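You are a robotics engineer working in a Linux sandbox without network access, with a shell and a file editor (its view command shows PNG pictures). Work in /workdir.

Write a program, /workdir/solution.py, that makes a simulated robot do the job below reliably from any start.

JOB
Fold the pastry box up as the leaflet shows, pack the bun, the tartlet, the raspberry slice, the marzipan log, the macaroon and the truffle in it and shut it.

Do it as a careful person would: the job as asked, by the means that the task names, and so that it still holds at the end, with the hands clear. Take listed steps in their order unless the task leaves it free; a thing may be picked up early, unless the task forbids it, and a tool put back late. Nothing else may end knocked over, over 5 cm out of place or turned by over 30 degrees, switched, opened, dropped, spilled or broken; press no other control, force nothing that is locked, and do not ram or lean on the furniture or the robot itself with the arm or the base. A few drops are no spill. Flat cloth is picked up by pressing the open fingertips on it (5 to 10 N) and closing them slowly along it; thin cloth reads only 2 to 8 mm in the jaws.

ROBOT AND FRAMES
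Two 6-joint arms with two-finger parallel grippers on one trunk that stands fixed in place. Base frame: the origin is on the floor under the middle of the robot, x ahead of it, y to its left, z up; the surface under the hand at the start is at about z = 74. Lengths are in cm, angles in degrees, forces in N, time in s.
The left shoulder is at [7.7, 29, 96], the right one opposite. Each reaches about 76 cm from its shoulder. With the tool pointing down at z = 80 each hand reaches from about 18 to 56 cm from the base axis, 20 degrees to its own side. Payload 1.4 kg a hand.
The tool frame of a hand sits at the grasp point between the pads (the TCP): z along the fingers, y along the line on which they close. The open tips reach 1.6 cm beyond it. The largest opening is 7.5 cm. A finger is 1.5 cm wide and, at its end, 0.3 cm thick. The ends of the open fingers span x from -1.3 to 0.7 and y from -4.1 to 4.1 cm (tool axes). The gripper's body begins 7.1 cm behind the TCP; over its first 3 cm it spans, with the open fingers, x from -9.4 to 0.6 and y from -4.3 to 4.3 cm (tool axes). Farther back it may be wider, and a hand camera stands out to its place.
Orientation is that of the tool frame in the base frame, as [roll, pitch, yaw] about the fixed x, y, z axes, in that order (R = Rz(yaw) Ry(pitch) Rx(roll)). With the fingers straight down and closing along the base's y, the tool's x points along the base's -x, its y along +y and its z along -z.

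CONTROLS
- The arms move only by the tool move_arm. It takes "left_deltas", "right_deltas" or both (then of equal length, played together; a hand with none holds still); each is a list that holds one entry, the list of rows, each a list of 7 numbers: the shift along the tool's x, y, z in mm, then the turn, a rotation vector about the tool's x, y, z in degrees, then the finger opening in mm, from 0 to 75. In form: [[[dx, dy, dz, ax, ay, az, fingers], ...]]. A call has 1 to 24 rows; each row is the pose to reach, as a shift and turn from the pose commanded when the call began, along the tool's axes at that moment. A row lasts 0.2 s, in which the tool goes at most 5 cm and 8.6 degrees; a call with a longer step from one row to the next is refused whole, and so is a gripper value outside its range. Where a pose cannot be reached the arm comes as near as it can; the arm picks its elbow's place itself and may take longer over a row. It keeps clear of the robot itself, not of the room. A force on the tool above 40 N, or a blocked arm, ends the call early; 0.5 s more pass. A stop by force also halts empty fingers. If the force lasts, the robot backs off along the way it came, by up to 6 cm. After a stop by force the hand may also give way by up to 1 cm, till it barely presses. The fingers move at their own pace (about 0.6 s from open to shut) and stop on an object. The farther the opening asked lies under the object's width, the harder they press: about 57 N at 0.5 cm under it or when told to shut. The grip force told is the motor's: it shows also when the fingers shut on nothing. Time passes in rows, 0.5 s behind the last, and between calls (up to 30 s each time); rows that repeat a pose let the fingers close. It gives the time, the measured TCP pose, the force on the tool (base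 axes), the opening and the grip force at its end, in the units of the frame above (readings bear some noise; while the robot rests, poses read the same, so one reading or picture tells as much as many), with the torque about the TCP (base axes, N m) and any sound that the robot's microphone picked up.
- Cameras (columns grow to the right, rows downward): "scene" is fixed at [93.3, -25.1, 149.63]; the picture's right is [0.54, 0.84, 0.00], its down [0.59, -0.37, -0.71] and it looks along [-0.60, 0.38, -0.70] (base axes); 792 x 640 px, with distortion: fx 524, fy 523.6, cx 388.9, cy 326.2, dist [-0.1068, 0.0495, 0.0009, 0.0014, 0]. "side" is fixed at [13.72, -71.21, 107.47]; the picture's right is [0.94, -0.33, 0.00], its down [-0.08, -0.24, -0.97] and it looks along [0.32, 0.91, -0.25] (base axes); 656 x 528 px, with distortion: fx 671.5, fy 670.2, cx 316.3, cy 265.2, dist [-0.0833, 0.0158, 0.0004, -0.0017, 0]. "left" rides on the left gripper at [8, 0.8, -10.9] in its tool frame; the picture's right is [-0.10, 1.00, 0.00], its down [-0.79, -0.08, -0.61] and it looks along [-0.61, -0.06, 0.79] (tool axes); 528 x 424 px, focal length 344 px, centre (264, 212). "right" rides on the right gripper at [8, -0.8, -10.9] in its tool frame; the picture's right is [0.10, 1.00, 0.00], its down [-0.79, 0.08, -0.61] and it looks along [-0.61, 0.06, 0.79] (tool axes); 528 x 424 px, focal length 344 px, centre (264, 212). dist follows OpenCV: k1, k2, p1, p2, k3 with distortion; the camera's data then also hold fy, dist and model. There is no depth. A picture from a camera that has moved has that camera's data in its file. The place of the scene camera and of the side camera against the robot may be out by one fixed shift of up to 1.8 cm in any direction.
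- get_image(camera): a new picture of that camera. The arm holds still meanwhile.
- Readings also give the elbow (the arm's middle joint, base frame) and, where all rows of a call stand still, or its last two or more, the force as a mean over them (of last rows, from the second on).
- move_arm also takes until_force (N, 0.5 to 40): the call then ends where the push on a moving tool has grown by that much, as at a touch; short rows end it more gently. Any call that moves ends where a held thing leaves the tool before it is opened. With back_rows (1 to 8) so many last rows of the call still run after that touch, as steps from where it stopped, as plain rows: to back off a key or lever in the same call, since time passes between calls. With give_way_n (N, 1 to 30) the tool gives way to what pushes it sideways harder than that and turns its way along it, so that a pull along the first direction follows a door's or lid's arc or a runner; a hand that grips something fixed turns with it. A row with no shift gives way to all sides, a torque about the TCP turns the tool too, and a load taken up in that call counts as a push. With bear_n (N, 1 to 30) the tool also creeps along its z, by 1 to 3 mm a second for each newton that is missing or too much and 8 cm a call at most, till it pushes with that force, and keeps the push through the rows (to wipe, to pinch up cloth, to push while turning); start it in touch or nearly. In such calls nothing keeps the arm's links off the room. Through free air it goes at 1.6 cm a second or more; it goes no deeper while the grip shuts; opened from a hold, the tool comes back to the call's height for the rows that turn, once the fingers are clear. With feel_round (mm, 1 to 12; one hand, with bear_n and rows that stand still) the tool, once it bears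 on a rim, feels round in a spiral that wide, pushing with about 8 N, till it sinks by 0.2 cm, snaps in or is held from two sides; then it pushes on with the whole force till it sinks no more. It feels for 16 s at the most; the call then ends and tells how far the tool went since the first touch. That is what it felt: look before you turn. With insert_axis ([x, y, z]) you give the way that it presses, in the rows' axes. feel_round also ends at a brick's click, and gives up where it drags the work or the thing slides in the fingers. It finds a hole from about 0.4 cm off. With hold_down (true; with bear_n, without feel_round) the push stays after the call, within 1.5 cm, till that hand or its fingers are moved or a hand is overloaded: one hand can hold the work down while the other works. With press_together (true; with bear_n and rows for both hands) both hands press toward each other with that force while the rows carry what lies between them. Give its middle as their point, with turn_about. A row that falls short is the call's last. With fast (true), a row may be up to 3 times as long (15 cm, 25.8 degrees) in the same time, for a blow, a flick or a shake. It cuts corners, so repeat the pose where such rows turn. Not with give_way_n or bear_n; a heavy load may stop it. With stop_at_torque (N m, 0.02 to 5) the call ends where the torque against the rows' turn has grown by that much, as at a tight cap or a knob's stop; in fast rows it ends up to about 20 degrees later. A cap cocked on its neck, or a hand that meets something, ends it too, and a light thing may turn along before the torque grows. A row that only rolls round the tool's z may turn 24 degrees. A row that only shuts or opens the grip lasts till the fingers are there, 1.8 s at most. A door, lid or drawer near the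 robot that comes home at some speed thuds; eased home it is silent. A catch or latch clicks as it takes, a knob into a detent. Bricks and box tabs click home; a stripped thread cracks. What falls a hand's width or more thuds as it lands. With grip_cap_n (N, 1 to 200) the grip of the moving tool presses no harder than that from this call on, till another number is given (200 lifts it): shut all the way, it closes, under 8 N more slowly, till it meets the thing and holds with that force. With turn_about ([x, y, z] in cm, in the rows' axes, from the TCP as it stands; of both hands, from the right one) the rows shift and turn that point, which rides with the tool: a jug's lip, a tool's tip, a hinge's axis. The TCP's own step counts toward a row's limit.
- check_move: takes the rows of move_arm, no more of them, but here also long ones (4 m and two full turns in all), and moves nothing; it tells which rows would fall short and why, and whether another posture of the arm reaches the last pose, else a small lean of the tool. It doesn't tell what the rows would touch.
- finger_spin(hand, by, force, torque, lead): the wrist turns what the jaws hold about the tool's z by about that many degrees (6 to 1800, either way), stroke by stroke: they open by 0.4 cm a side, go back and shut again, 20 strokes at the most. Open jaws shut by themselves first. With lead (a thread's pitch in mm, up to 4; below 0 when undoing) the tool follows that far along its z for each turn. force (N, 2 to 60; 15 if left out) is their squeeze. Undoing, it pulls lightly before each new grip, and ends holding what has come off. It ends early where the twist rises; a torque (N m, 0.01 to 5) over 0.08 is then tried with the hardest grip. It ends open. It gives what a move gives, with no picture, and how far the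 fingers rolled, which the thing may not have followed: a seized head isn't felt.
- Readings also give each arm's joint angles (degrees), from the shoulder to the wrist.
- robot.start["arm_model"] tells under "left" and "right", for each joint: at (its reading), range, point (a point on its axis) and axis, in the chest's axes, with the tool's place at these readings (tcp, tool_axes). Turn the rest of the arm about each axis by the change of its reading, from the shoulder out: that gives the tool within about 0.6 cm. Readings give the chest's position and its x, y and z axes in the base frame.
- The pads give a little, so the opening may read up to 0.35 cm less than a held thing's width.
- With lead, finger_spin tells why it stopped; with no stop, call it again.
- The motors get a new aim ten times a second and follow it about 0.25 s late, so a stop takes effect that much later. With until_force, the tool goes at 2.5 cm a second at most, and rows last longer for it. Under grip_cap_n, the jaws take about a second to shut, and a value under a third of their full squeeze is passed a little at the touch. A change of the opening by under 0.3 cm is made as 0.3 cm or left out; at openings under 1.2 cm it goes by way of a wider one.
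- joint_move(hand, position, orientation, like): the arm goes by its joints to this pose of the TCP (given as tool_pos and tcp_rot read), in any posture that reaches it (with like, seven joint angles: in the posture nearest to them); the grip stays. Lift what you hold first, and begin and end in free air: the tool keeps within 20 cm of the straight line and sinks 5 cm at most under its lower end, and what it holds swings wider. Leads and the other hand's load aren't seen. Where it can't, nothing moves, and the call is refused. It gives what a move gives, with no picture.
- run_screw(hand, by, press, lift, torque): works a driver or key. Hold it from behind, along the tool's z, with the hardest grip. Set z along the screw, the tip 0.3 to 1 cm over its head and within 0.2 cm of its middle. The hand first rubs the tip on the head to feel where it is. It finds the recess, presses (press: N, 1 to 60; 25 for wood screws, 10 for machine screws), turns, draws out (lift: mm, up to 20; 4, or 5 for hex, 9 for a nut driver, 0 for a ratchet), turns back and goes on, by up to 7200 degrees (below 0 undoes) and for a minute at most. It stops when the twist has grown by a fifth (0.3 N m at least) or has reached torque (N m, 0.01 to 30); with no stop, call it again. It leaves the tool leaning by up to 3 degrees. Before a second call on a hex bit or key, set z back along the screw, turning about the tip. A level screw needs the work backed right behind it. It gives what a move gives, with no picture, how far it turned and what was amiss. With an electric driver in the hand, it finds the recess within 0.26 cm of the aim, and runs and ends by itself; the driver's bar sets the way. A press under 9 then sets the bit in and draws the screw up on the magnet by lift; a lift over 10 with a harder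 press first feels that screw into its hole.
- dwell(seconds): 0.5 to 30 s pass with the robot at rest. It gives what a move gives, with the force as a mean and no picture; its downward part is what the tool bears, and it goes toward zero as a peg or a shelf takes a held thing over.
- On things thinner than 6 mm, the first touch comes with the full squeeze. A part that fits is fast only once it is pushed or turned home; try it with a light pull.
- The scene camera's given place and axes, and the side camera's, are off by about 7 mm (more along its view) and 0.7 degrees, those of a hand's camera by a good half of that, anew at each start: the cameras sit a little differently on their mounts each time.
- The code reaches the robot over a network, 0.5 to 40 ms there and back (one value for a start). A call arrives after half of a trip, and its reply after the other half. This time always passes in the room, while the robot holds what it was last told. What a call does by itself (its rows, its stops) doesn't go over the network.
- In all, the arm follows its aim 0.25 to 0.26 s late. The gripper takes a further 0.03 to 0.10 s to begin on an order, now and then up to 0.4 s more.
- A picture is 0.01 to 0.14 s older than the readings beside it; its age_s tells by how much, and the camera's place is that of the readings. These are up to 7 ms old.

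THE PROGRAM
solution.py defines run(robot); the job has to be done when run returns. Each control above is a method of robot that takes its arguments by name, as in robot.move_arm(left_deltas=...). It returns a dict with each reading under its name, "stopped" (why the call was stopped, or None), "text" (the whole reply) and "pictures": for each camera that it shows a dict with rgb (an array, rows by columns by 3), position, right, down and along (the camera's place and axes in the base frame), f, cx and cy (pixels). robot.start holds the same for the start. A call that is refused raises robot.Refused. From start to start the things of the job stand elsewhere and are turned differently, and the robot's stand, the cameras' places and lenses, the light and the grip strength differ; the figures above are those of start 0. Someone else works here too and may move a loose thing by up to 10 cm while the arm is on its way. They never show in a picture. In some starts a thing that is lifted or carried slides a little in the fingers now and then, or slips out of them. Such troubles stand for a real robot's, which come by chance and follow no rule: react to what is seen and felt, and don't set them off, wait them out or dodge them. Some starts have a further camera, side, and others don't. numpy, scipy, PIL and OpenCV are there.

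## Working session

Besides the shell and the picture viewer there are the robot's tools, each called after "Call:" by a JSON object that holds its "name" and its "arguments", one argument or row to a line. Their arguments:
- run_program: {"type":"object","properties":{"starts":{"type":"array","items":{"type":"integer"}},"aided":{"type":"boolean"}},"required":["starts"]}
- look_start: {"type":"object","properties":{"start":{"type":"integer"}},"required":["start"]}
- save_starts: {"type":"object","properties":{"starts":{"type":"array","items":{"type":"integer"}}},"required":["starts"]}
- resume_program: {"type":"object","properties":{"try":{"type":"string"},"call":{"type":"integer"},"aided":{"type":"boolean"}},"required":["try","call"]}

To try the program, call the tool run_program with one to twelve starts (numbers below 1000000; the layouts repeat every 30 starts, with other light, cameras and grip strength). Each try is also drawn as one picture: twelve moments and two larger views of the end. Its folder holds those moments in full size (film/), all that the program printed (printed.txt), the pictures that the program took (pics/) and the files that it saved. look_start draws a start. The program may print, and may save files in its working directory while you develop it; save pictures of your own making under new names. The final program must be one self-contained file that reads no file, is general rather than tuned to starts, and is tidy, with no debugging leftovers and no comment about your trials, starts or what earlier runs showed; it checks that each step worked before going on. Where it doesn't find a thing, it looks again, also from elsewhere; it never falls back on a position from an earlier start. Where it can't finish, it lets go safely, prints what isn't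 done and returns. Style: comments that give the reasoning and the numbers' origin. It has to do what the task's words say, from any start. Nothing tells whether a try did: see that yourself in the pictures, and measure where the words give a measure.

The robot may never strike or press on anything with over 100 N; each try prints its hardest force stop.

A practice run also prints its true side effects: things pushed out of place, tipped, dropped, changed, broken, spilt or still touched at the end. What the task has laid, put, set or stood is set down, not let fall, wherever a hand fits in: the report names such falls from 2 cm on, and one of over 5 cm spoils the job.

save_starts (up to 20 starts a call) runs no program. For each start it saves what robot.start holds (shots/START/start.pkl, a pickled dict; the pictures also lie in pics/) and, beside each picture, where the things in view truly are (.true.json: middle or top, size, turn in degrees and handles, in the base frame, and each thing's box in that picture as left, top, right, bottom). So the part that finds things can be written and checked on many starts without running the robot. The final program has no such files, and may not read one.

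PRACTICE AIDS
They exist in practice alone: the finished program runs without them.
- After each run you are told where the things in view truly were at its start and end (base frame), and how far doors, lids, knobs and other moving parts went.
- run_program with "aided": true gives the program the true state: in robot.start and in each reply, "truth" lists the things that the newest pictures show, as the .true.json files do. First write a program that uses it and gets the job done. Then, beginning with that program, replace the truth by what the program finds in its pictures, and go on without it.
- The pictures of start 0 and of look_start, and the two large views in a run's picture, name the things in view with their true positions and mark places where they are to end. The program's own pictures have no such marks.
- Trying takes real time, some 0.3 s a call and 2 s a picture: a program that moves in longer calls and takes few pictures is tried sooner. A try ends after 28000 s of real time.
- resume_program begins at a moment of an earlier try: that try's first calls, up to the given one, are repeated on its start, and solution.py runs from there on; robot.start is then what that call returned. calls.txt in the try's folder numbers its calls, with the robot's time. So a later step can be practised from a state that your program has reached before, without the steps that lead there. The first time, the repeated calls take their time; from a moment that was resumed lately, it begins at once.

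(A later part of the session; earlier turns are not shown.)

View /tmp/m.png

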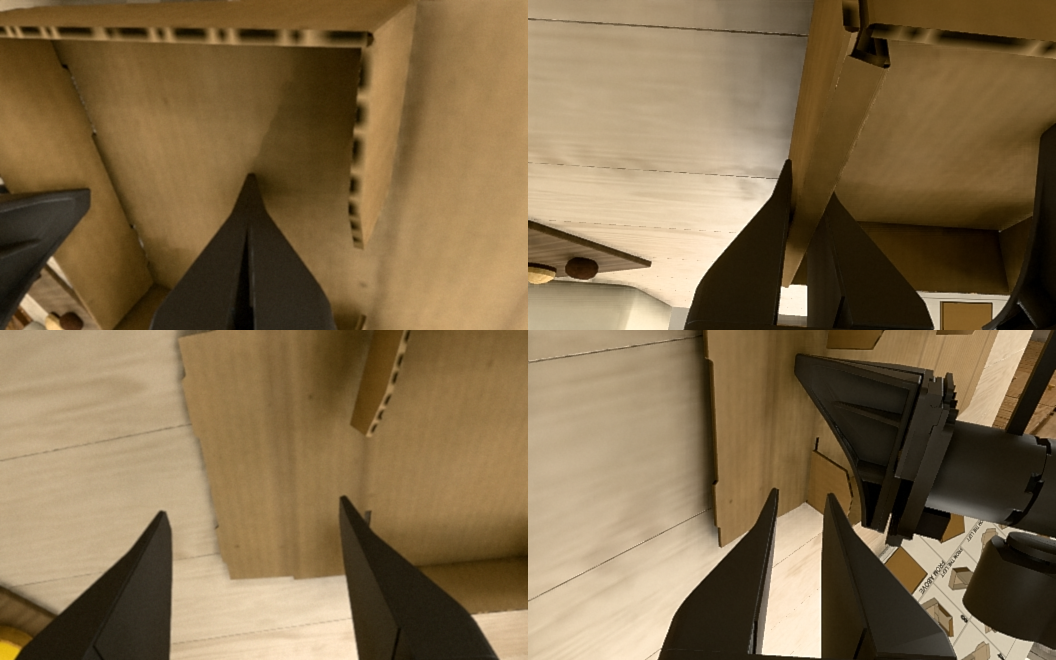

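```bash
cd /workdir; wc -l src/*.py dev/*.py; cat src/00_head.py src/10_arm.py
```

```text
    72 src/00_head.py
   268 src/10_arm.py
   142 src/20_model.py
   253 src/30_vision.py
    65 src/40_calibrate.py
    67 src/45_ground.py
    80 src/50_plan.py
   445 src/55_fold.py
   330 src/70_job.py
    12 dev/build.py
    10 dev/cal1.py
    25 dev/cal2.py
    29 dev/cal3.py
    17 dev/cmds.py
     8 dev/draw.py
    31 dev/dv.py
    19 dev/e1.py
     8 dev/e10.py
    18 dev/e11.py
    22 dev/e2.py
    26 dev/e3.py
    43 dev/e4.py
    26 dev/e5.py
    44 dev/e6.py
     6 dev/e7.py
     9 dev/e8.py
    11 dev/e9.py
    23 dev/feas.py
    23 dev/feas2.py
    15 dev/fitk.py
    39 dev/fr.py
    28 dev/kin0.py
    16 dev/lag.py
   106 dev/lib0.py
    98 dev/lib1.py
    57 dev/lib2.py
    15 dev/lk.py
    24 dev/looks.py
    13 dev/mont.py
    32 dev/off.py
   217 dev/old_50_fold.py
    31 dev/old_xlib.py
    17 dev/pinches.py
    22 dev/rect0.py
    16 dev/rect1.py
    12 dev/rect2.py
    12 dev/stops.py
    28 dev/sum.py
    13 dev/t1.py
    29 dev/t10.py
     7 dev/t11.py
     9 dev/t12.py
    12 dev/t2.py
    19 dev/t3.py
     8 dev/t4.py
    16 dev/t5.py
    14 dev/t6.py
    27 dev/t7.py
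     9 dev/t8.py
    11 dev/t9.py
    12 dev/top.py
    14 dev/top2.py
   144 dev/vis0.py
    56 dev/wrap.py
    35 dev/x1.py
    23 dev/x2.py
     1 dev/x3.py
    19 dev/x4.py
    11 dev/x5.py
     7 dev/x6.py
     3 dev/x7.py
     7 dev/x8.py
    32 dev/x_shut057.py
    20 dev/x_tuck046.py
    41 dev/xlib.py
  3529 total
"""Fold the pastry box, pack six pastries in it and shut it.

Units are cm, degrees, N and N m.  A hand's pose is that of the point midway between the ends of its
fingertips, in the base frame, as corrected by the calibration that the program makes at its start.
"""
import re
from collections import namedtuple
from contextlib import suppress

import cv2
import numpy as np
from scipy.ndimage import distance_transform_edt
from scipy.sparse import coo_matrix
from scipy.sparse.csgraph import dijkstra
from scipy.spatial.transform import Rotation

TABLE = 74.0                      # the task's figure; the calibration takes up what it is out by
X, Y, UP = np.eye(3)
DOWN = np.diag([-1.0, 1.0, -1.0])  # the tool's axes with the fingers straight down


class Trouble(Exception):
    """A step went wrong in a way that another attempt may mend."""


class GiveUp(Exception):
    """The job can't be finished."""


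def unit(v):
    v = np.asarray(v, float)
    return v / np.linalg.norm(v)


def turn(axis, degrees):
    return cv2.Rodrigues(np.radians(degrees) * np.asarray(axis, float))[0]


def turn_vector(R):
    return Rotation.from_matrix(R).as_rotvec(degrees=True)


def yaw_turns(degrees):
    """Turns about the vertical, for an array of angles."""
    c, s = np.cos(np.radians(degrees)), np.sin(np.radians(degrees))
    o = np.zeros_like(c)
    return np.stack([c, -s, o, s, c, o, o, o, o + 1], -1).reshape(np.shape(c) + (3, 3))


def sin(degrees):
    return np.sin(np.radians(degrees))


def cos(degrees):
    return np.cos(np.radians(degrees))


def wrap(degrees):
    return (degrees + 180) % 360 - 180


def grid(*axes):
    """All combinations of the given values, one to a row."""
    return np.stack(np.meshgrid(*axes, indexing="ij"), -1).reshape(-1, len(axes))


def pointing_down(closing):
    """The tool's axes with the fingers straight down, closing along the given level direction."""
    y = unit(closing)
    return np.column_stack([np.cross(y, -UP), y, -UP])


# ---------------------------------------------------------------------------------------- the arms

# Link sizes are those of the robot's arm model.  The arm is a turret, three parallel pitch joints
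# and a two-joint wrist; the fingertips lie 4.4 cm off the last joint's axis.
UPPER_ARM, FOREARM, WRIST_DROP = 26.4, np.array([24.5, 0, 6.0]), 7.4
WRIST_TO_TIP = np.array([4.4, 0, 18.23])
TCP_TO_TIP = np.array([0, 0, 1.6])
STRETCH = 51.3                                         # shoulder to pitch joint, just short of straight
RANGE = np.array([[-140, -88, -88, -178, -88, -118], [140, 118, 85, -4, 88, 118.0]])
PLATFORM = 15, 93                                      # its front edge (x) and its top (z)
STIFFNESS = np.array([80, 80, 80, 10, 10, 10.0])       # N m/rad: joint lag against the force read

# The left hand's camera in the tool frame (from the tips); the right one is its mirror image.
CAMERA_PLACE = np.array([8.01, 0.79, -12.54])
CAMERA_AXES = np.array([[-.0975, .9952, 0], [-.7869, -.077, -.6122], [-.6093, -.0598, .7907]]).T

# What the calibration seeks, and how large each part is apt to be: six joint offsets, a shift of
# the arm's foot, and a shift and a turn of the camera on its mount.
CALIBRATION_SPREAD = np.array([.5, .7, .7, 3, 2, 4, 1.5, 1.5, .8, .4, .4, .4, .4, .4, .4])

# A pose to reach with an opening in cm, and the force (acting at a point) and moment that the hand
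# is to exert there.
Step = namedtuple("Step", "tip R opening force at moment", defaults=(None, None, None))


def chain(foot, q):
    """Tip pose, joint axes and points on them, for the joint angles q."""
    R = turn(UP, q[0])
    p = foot + R @ (2 * X)
    axes, points = [UP], [foot]
    for angle, link in zip(q[1:4], (UPPER_ARM * UP, FOREARM, -WRIST_DROP * UP)):
        axes.append(R[:, 1])
        points.append(p)
        R = R @ turn(Y, angle)
        p = p + R @ link
    axes.append(R[:, 0])
    R = R @ turn(X, q[4])
    axes.append(R[:, 2])
    R = R @ turn(UP, q[5]) @ DOWN
    return p + R @ WRIST_TO_TIP, R, np.array(axes), np.array(points + [p, p])


def solve_chain(foot, tip, R):
    """Joint angles for tip poses (arrays of them, too) and the stretch that they ask of the arm."""
    w = tip - R @ WRIST_TO_TIP - foot
    turret = np.degrees(np.arctan2(w[..., 1], w[..., 0]))
    M = yaw_turns(-turret) @ R @ DOWN
    pitch = np.degrees(np.arctan2(M[..., 0, 2], M[..., 2, 2]))
    sway = np.degrees(np.arcsin(np.clip(-M[..., 1, 2], -1, 1)))
    spin = np.degrees(np.arctan2(M[..., 1, 0], M[..., 1, 1]))
    out = np.hypot(w[..., 0], w[..., 1]) - 2 + WRIST_DROP * sin(pitch)
    up = w[..., 2] + WRIST_DROP * cos(pitch)
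    stretch, fore = np.hypot(out, up), np.linalg.norm(FOREARM)
    bend = np.arccos(np.clip((stretch ** 2 - UPPER_ARM ** 2 - fore ** 2) / (2 * UPPER_ARM * fore), -1, 1))
    shoulder = np.degrees(np.arctan2(out, up) - np.arctan2(fore * np.sin(bend), UPPER_ARM + fore * np.cos(bend)))
    elbow = np.degrees(bend - np.arctan2(FOREARM[0], FOREARM[2]))
    return np.stack([turret, shoulder, elbow, pitch - shoulder - elbow, sway, spin], -1), stretch


class Arm:
    """One arm: its readings, its calibration and the pose that it was last told."""

    def __init__(self, side, start):
        self.side = side
        sign = 1 if side == "left" else -1
        self.foot = np.array([6, 30 * sign, 95.99])
        self.camera_place = CAMERA_PLACE * [1, sign, 1]
        self.camera_axes = CAMERA_AXES * np.outer([1, sign, 1], [sign, 1, 1])
        self.calibration = np.zeros(15)
        self.read(start)
        self.aim, self.sure = self.read_pose, True        # the last command, and whether it is known exactly
        self.aim_opening = min(self.opening, 7.5)

    def read(self, reply):
        get = lambda name: reply[f"{self.side}_{name}"]
        R = Rotation.from_euler("xyz", get("tcp_rot"), degrees=True).as_matrix()
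        self.read_pose = np.array(get("tool_pos")), R
        self.joints = solve_chain(self.foot, self.read_pose[0] + R @ TCP_TO_TIP, R)[0]
        self.opening, self.grip, self.force = get("opening"), get("grasp_force"), np.array(get("force"))
        self.posture = get("joint angles")

    def pose(self, joints=None, calibration=None):
        c = self.calibration if calibration is None else calibration
        return chain(self.foot + c[6:9], (self.joints if joints is None else joints) + c[:6])[:2]

    def camera(self, joints=None, calibration=None):
        c = self.calibration if calibration is None else calibration
        tip, R = self.pose(joints, c)
        return tip + R @ (self.camera_place + c[9:12]), R @ turn(c[12:], 1) @ self.camera_axes

    def parts(self):
        """Corners of convex bodies that cover the arm: two fingers (wedges), the hand, the links."""
        tip, R, _, joints = chain(self.foot + self.calibration[6:9], self.joints + self.calibration[:6])
        finger = np.array([(.7, 0, 0), (-.6, 0, 0), (.7, .3, 0), (-.6, .3, 0), (.7, 0, -8.6), (.7, 2.8, -8.6),
                           (.7, 2.8, -6.9), (-9.4, 0, -6.9), (-9.4, 2.8, -6.9)]) + self.opening / 2 * Y
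        hand = [finger, finger * [1, -1, 1], grid((-9.4, 1), (-5, 5), (-18, -8.6)), grid((0, 10), (-3, 3), (-16, -10))]
        link = grid(*[(-3.5, 3.5)] * 3)
        return [tip + part @ R.T for part in hand] + [np.r_[a + link, b + link] for a, b in zip(joints[1:4], joints[2:5])]

    def joints_for(self, tip, R):
        q, stretch = solve_chain(self.foot + self.calibration[6:9], tip, R)
        return q - self.calibration[:6], stretch

    def margin(self, tip, R):
        """How far poses lie within the arm's range, in degrees (1 cm of stretch or of room counts as 4)."""
        q, stretch = self.joints_for(tip, R)
        low, high = self.limits()
        return np.minimum(4 * np.minimum(STRETCH - stretch, self.room(tip, R, q)), np.minimum(q - low, high - q).min(-1))

    def room(self, tip, R, q):
        """The room that the controller has left between the hand and the platform under the shoulders.
        The balls are those that match the answers of check_move."""
        wrist, pitch = tip - R @ WRIST_TO_TIP, q[..., 1:4].sum(-1)
        joint = wrist + WRIST_DROP * np.stack([sin(pitch) * cos(q[..., 0]), sin(pitch) * sin(q[..., 0]), cos(pitch)], -1)
        balls = [(wrist, 7), (joint, 7), (tip + R @ self.camera_place, 5)] + [(tip + R @ [-4.4, y, -10], 6) for y in (4, -4)]
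        return np.min([np.minimum(np.hypot(np.maximum(p[..., 0] - PLATFORM[0], 0), np.maximum(p[..., 2] - PLATFORM[1], 0)),
                                  np.linalg.norm((p - self.foot)[..., :2], axis=-1) - 5) - radius for p, radius in balls], 0)

    def limits(self):
        """The stops hold for the true angles, and the controller minds them in the read ones."""
        return RANGE[0] - np.minimum(self.calibration[:6], 0), RANGE[1] - np.maximum(self.calibration[:6], 0)

    def strain(self, step):
        """How far a step's force puts the command from the hand.  At about 1 the arm counts as blocked."""
        (p, R), (p0, R0) = self.command(step), self.command(step._replace(force=None))
        return max(np.linalg.norm(p - p0) / 15, np.linalg.norm(turn_vector(R @ R0.T)) / 28)

    def nearest_joints(self, tip, R):
        """Joint angles within range for a pose.  High up, a hand that leans inward has to come more upright."""
        (low, high), across = self.limits(), unit(np.cross(tip - self.foot, UP))
        for tilt in range(0, 46, 2):
            q = self.joints_for(tip, turn(across, tilt) @ R)[0]
            if q[3] < -60 or self.margin(tip, turn(across, tilt) @ R) > 1.5:
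                break
        return np.clip(q, low + 1, high - 1)

    def command(self, step):
        """The TCP pose to ask for.  The joints are springs, so a force is had by aiming each joint
        beyond its place by the torque that the force needs there."""
        q = self.joints_for(step.tip, step.R)[0] if step.force is not None and step.force.any() else self.nearest_joints(step.tip, step.R)
        if step.force is not None:
            _, _, axes, points = chain(self.foot + self.calibration[6:9], q + self.calibration[:6])
            at = step.tip if step.at is None else step.at
            torque = np.cross(axes, at - points) @ step.force / 100
            if step.moment is not None:
                torque = torque + axes @ step.moment
            q = q + np.degrees(torque / STIFFNESS)
        return self.tcp_pose(q)

    def tcp_pose(self, q):
        tip, R = chain(self.foot, np.clip(q, RANGE[0] + 0.5, RANGE[1] - 0.5))[:2]
        return tip - R @ TCP_TO_TIP, R

    def rows(self, commands, pace):
        """Commands (place, axes, opening) cut into rows; a pace of 1 is just under the limit of 5 cm and
        8.6 degrees a row."""
        (p0, R0), rows = self.aim, []
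        for p, R, opening in commands:
            change = turn_vector(R0.T @ R)
            count = int(max(np.linalg.norm(p - p0) / 4.7, np.linalg.norm(change) / 8.2) / pace) + 1
            for share in np.arange(1, count + 1) / count:
                axes = R0 @ turn(change, share)
                rows.append((*self.tcp_pose(solve_chain(self.foot, p0 + (p - p0) * share + axes @ TCP_TO_TIP, axes)[0]), opening))
            p0, R0 = p, R
        return rows

    def deltas(self, rows):
        p0, R0 = self.aim
        return [[*map(float, 10 * R0.T @ (p - p0)), *map(float, turn_vector(R0.T @ R)), float(np.clip(10 * opening, 0, 75))]
                for p, R, opening in rows]


class Body:
    """Both arms, and the calls that move them."""

    def __init__(self, robot):
        self.robot = robot
        self.left, self.right = Arm("left", robot.start), Arm("right", robot.start)
        self.heard = ""

    def take(self, reply):
        self.left.read(reply)
        self.right.read(reply)
        self.heard += reply["text"]
        return reply

    def stopped(self, moving, before):
        """A stop sets both arms' commands to where the hands were at that moment."""
        for arm in (self.left, self.right):
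            arm.aim, arm.sure = arm.read_pose if arm is moving else before[arm], False

    def move(self, arm, steps, pace=0.7, carrying=False, along=(), **options):
        """Runs one arm through the steps, and the other one through a few `along` with it.  A stop or a
        pose out of reach is Trouble.  The robot also stops when card merely slides between the fingers;
        that counts only while `carrying`."""
        other = self.right if arm is self.left else self.left
        plans = {a: a.rows([(*a.command(step), step.opening) for step in todo], pace) for a, todo in ((arm, steps), (other, along)) if todo}
        kept = plans[other][-1][:2] if along else other.aim
        for _ in range(8):
            while plans[arm]:
                count, before = min(len(plans[arm]), 24), {a: a.read_pose for a in (arm, other)}
                parts = {a: (rows + rows[-1:] * count)[:count] for a, rows in plans.items()}
                try:
                    reply = self.take(self.robot.move_arm(**{a.side + "_deltas": [a.deltas(rows)] for a, rows in parts.items()}, **options))
                except self.robot.Refused as refusal:
                    raise Trouble(refusal)
                for a, rows in parts.items():
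                    a.aim, a.aim_opening = rows[-1][:2], rows[-1][2]
                if reply["stopped"]:
                    break
                if "out of reach" in reply["text"]:
                    arm.aim, arm.sure = arm.read_pose, False
                    raise Trouble(f"the {arm.side} hand fell short of a pose")
                plans = {arm: plans[arm][24:]}
            else:
                return
            self.stopped(arm, before)
            slipped = re.search(r"in row (\d+).*left the tool", reply["stopped"])
            if carrying or not slipped:
                break
            again = other.rows([(*kept, other.aim_opening)], 1)
            rest = plans[arm][int(slipped[1]) - 1:]
            plans = {arm: arm.rows(rest + rest[-1:] * (len(again) - len(rest)), 1), other: again}
        raise Trouble(reply["stopped"])

    def anchor(self, arm):
        """Moves are counted from the last command, which a stop leaves known to half a centimetre only.
        A joint move names its pose outright, and so makes it exact again.  Only in free air."""
        place, R = arm.aim
        try:
            reply = self.take(self.robot.joint_move(hand=arm.side, position=place.tolist(), like=arm.posture,
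                                                    orientation=Rotation.from_matrix(R).as_euler("xyz", degrees=True).tolist()))
            arm.sure = not reply["stopped"]
        except self.robot.Refused:
            arm.aim = arm.read_pose

    def settle(self, arm, step):
        """Friction leaves the wrist joints up to 2 degrees short.  Aiming as far beyond brings them
        home, and the same friction then keeps them there."""
        goal = arm.joints_for(step.tip, step.R)[0]
        if np.linalg.norm(arm.pose()[0] - step.tip) > 0.25 or abs(goal - arm.joints).max() > 1:
            beyond = Step(*arm.pose(goal + np.clip(goal - arm.joints, -3, 3)), step.opening)
            self.move(arm, [beyond] * 3 + [step])

    def wait(self, seconds):
        before = {arm: arm.read_pose for arm in (self.left, self.right)}
        reply = self.take(self.robot.dwell(seconds=seconds))
        if reply["stopped"]:
            self.stopped(None, before)
            raise Trouble(reply["stopped"])

    def travel(self, arm, goal, height, **options):
        """To a pose by way of a safe height over the table.  The wrist joints go straight to their
        new angles, so that the last one unwinds the way that it can."""
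        (tip, R), level = arm.pose(), TABLE + height
        over = lambda p: np.array([p[0], p[1], max(p[2], level)])
        q0, q1 = arm.nearest_joints(over(tip), R), arm.nearest_joints(over(goal.tip), goal.R)
        count = int(max(np.abs(q1 - q0).max() / 5.5, np.linalg.norm(goal.tip - tip) / 3.5)) + 1
        steps = [Step(*arm.pose(q0), arm.aim_opening)]
        if not arm.sure:
            self.move(arm, steps)
            self.anchor(arm)
        for share in np.arange(1, count + 1) / count:
            p, R = arm.pose(q0 + (q1 - q0) * share)
            steps.append(Step(over(p), R, goal.opening))
        self.move(arm, steps + [goal], pace=1, **options)
```

```bash
cd /workdir; cat src/20_model.py; cat dev/build.py dev/x8.py dev/x3.py
```

```text
# ----------------------------------------------------------------------------------------- the box

# The blank as measured in the hand cameras' pictures.  Its frame lies in the middle of the base,
# halfway through the 0.3 cm card, with y toward the lid.
HALF_CARD = 0.15
Panel = namedtuple("Panel", "parent crease outward outline")


def mirrored(points):
    return [(-x, y) for x, y in points[::-1]]


def symmetric(*points):
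    return list(points) + mirrored(points)


PANELS = {
    "base": Panel(None, (0, 0), (0, 1), symmetric((9.15, -8.15), (9.15, 8.15))),
    "front wall": Panel("base", (0, -8.15), (0, -1), symmetric((9.27, -12.96), (9.27, -8.15))),
    "wall top": Panel("front wall", (0, -12.96), (0, -1), symmetric((8.85, -13.64), (8.85, -12.96))),
    "inner wall": Panel("wall top", (0, -13.64), (0, -1), symmetric((8.6, -18.33), (8.85, -13.64))),
    "back wall": Panel("base", (0, 8.15), (0, 1), symmetric((9.15, 8.15), (9.15, 12.95))),
    "lid": Panel("back wall", (0, 12.95), (0, 1), symmetric((8.67, 12.95), (8.67, 28.3))),
    "lid flap": Panel("lid", (0, 28.3), (0, 1), symmetric((8.15, 28.3), (7.07, 32.27))),
}
for _name, _sign, _flip in (("right", 1, list), ("left", -1, mirrored)):
    PANELS[_name + " side"] = Panel("base", (9.15 * _sign, 0), (_sign, 0), _flip(
        [(9.15, -7.82), (13.95, -7.82), (13.95, 7.82), (9.15, 7.82)]))
    PANELS[_name + " front ear"] = Panel(_name + " side", (11.6 * _sign, -7.82), (0, -1), _flip(
        [(9.45, -7.82), (9.45, -13.82), (12.8, -13.82), (13.77, -11.8), (13.77, -7.82)]))
    PANELS[_name + " back ear"] = Panel(_name + " side", (11.6 * _sign, 7.82), (0, 1), _flip(
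        [(13.77, 7.82), (13.77, 11.3), (12.8, 13.32), (9.45, 13.32), (9.45, 7.82)]))
    PANELS[_name + " lid wing"] = Panel("lid", (8.67 * _sign, 21.9), (_sign, 0), _flip(
        [(8.67, 13.6), (9.5, 13.75), (10.4, 14.5), (11.65, 15.95), (12.63, 17.9), (12.63, 25.95), (8.67, 27.65)]))
NAMES = list(PANELS)
CUT, CREASE, RIM, SLOT = range(4)      # the rim's two creases lie too close to be told apart while flat


def crease_of(name):
    """A point on a panel's crease, the direction into the panel and the axis that folds it up."""
    point, outward = (np.array([*v, 0.0]) for v in PANELS[name][1:3])
    return point, outward, np.cross(outward, UP)


def carried_by(names):
    """These panels and all that hang on them."""
    carried = set(names)
    for name in NAMES:
        if PANELS[name].parent in carried:
            carried.add(name)
    return carried


def placements(angles):
    """Each panel's turn and shift from where it lies in the flat blank."""
    placed = {"base": (np.eye(3), np.zeros(3))}
    for name in NAMES[1:]:
        point, _, axis = crease_of(name)
        R, (parent_R, parent_t) = turn(axis, angles[name]), placed[PANELS[name].parent]
        placed[name] = parent_R @ R, parent_t + parent_R @ (point - R @ point)
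    return tuple(np.array([placed[name][k] for name in NAMES]) for k in (0, 1))


def make_marks(spacing=0.6):
    """Points along all that shows as a line: cut edges, creases and the two slots."""
    def on_crease(name, q):
        point, outward, axis = (v[:2] for v in crease_of(name))
        along = np.array(PANELS[name].outline) @ axis
        return abs((q - point) @ outward) < 1e-6 and along.min() <= q @ axis <= along.max()

    lines = [(0, SLOT, (x - 1.6, -7.53), (x + 1.6, -7.53)) for x in (-5, 5)]
    for index, (name, panel) in enumerate(PANELS.items()):
        for a, b in zip(panel.outline, panel.outline[1:] + panel.outline[:1]):
            middle = np.add(a, b) / 2
            if panel.parent and on_crease(name, middle):
                lines.append((index, RIM if name in ("wall top", "inner wall") else CREASE, a, b))
            elif not any(PANELS[other].parent == name and on_crease(other, middle) for other in NAMES):
                lines.append((index, CUT, a, b))
    rows = []
    for index, kind, a, b in lines:
        a, b = np.array([*a, 0.0]), np.array([*b, 0.0])
        count = int(np.linalg.norm(b - a) / spacing)
        rows += [[index, kind, *(a + (b - a) * (k + 0.5) / count), *unit(b - a)] for k in range(count)]
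    rows = np.array(rows)
    return rows[:, 0].astype(int), rows[:, 1].astype(int), rows[:, 2:5], rows[:, 5:8]


def half_planes(outline):
    corners = np.array(outline)
    sides = np.roll(corners, -1, 0) - corners
    normals = np.c_[sides[:, 1], -sides[:, 0]] / np.linalg.norm(sides, axis=1)[:, None]
    return normals, (normals * corners).sum(1)


MARK_PANEL, MARK_KIND, MARK_POINT, MARK_ALONG = make_marks()
BOUNDS = [half_planes(panel.outline) for panel in PANELS.values()]


def ray_hits(eye, points, turns, shifts):
    """At what share of the way from the eye to each point each panel is met (inf where it isn't)."""
    shares = np.full((len(NAMES), len(points)), np.inf)
    for index, (normals, limits) in enumerate(BOUNDS):
        start, ways = (eye - shifts[index]) @ turns[index], (points - eye) @ turns[index]
        share = -start[2] / np.where(abs(ways[:, 2]) < 1e-9, 1e-9, ways[:, 2])
        inside = ((start[:2] + share[:, None] * ways[:, :2]) @ normals.T - limits).max(1) < 0.05
        shares[index] = np.where(inside & (share > 0), share, np.inf)
    return shares


class Box:
    """Where the box is believed to be (x, y, yaw) and how far each crease is folded."""

    def __init__(self, place, angles=None):
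        self.place = np.array(place, float)
        self.angles = dict(angles or dict.fromkeys(NAMES, 0.0))

    def copy(self):
        return Box(self.place, self.angles)

    @property
    def R(self):
        return turn(UP, self.place[2])

    @property
    def origin(self):
        return np.array([*self.place[:2], TABLE + HALF_CARD])

    def point(self, local):
        return self.origin + np.asarray(local, float) @ self.R.T

    def step(self, step):
        """A step given in the box's frame, in the base frame."""
        turned = lambda v: None if v is None else self.R @ v
        return Step(self.point(step.tip), self.R @ step.R, step.opening, turned(step.force),
                    None if step.at is None else self.point(step.at), turned(step.moment))

    def marks(self, points=MARK_POINT, panels=MARK_PANEL):
        """Points of the flat blank, where the folds have taken them (in the box's frame)."""
        turns, shifts = placements(self.angles)
        return np.einsum("nij,nj->ni", turns[panels], points) + shifts[panels]


import sys,glob,pickle,base64
src=''.join(open(f).read() for f in sorted(glob.glob('/workdir/src/*.py')))
res=None
if len(sys.argv)>2:
    d=glob.glob(f'/workdir/runs/{sys.argv[2]}*')[0]; M=pickle.load(open(d+'/marks.pkl','rb'))
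    if sys.argv[3].isdigit():
        n=int(sys.argv[3]); D=pickle.loads(max([m for m in M.values() if m[0]<=n],key=lambda m:m[0])[1]); log=pickle.load(open(d+'/log.pkl','rb'))
        st=[e for e in log if e[0]==n+1][0][4]; D['T']=[e for e in log if e[0]==n][0][5]; D['box']=(st['place'],st['angles']); D['arms']=st.get('arms') or [dict(calibration=c,sure=False) for c in st['cal']]; b=pickle.dumps(D)
    else: n,b=M[sys.argv[3]]
    res=(n,base64.b64encode(b).decode()); print('resume',d.split('/')[-1],n)
code=src+open('/workdir/dev/wrap.py').read()+open('/workdir/dev/xlib.py').read()+f'\nRESUME={res!r}\n'+open(f'/workdir/dev/{sys.argv[1]}.py').read()
compile(code,'s','exec'); open('/workdir/solution.py','w').write(code)
def main(job):
    arm,way=job.right,(-1,30); at=lambda *a: scoop_step(way,*a)
    job.act(arm,[at(-9,8,0,0)]); job.robot.get_image(camera='left'); job.robot.get_image(camera='right')
    job.act(arm,[at(-7.6,7,45,0),at(-6.7,5.3,45,0)],.4)
    for d in (0,4,8,12,16,20):
        say('down',d); job.act(arm,[at(-6.7,4.6,45,0,0,d)],.15); job.wait(2)
    job.act(arm,[at(-7.6,7,45,0)],.3); job.wait(3)
def main(job): stages(job,'bearings','shut')
```

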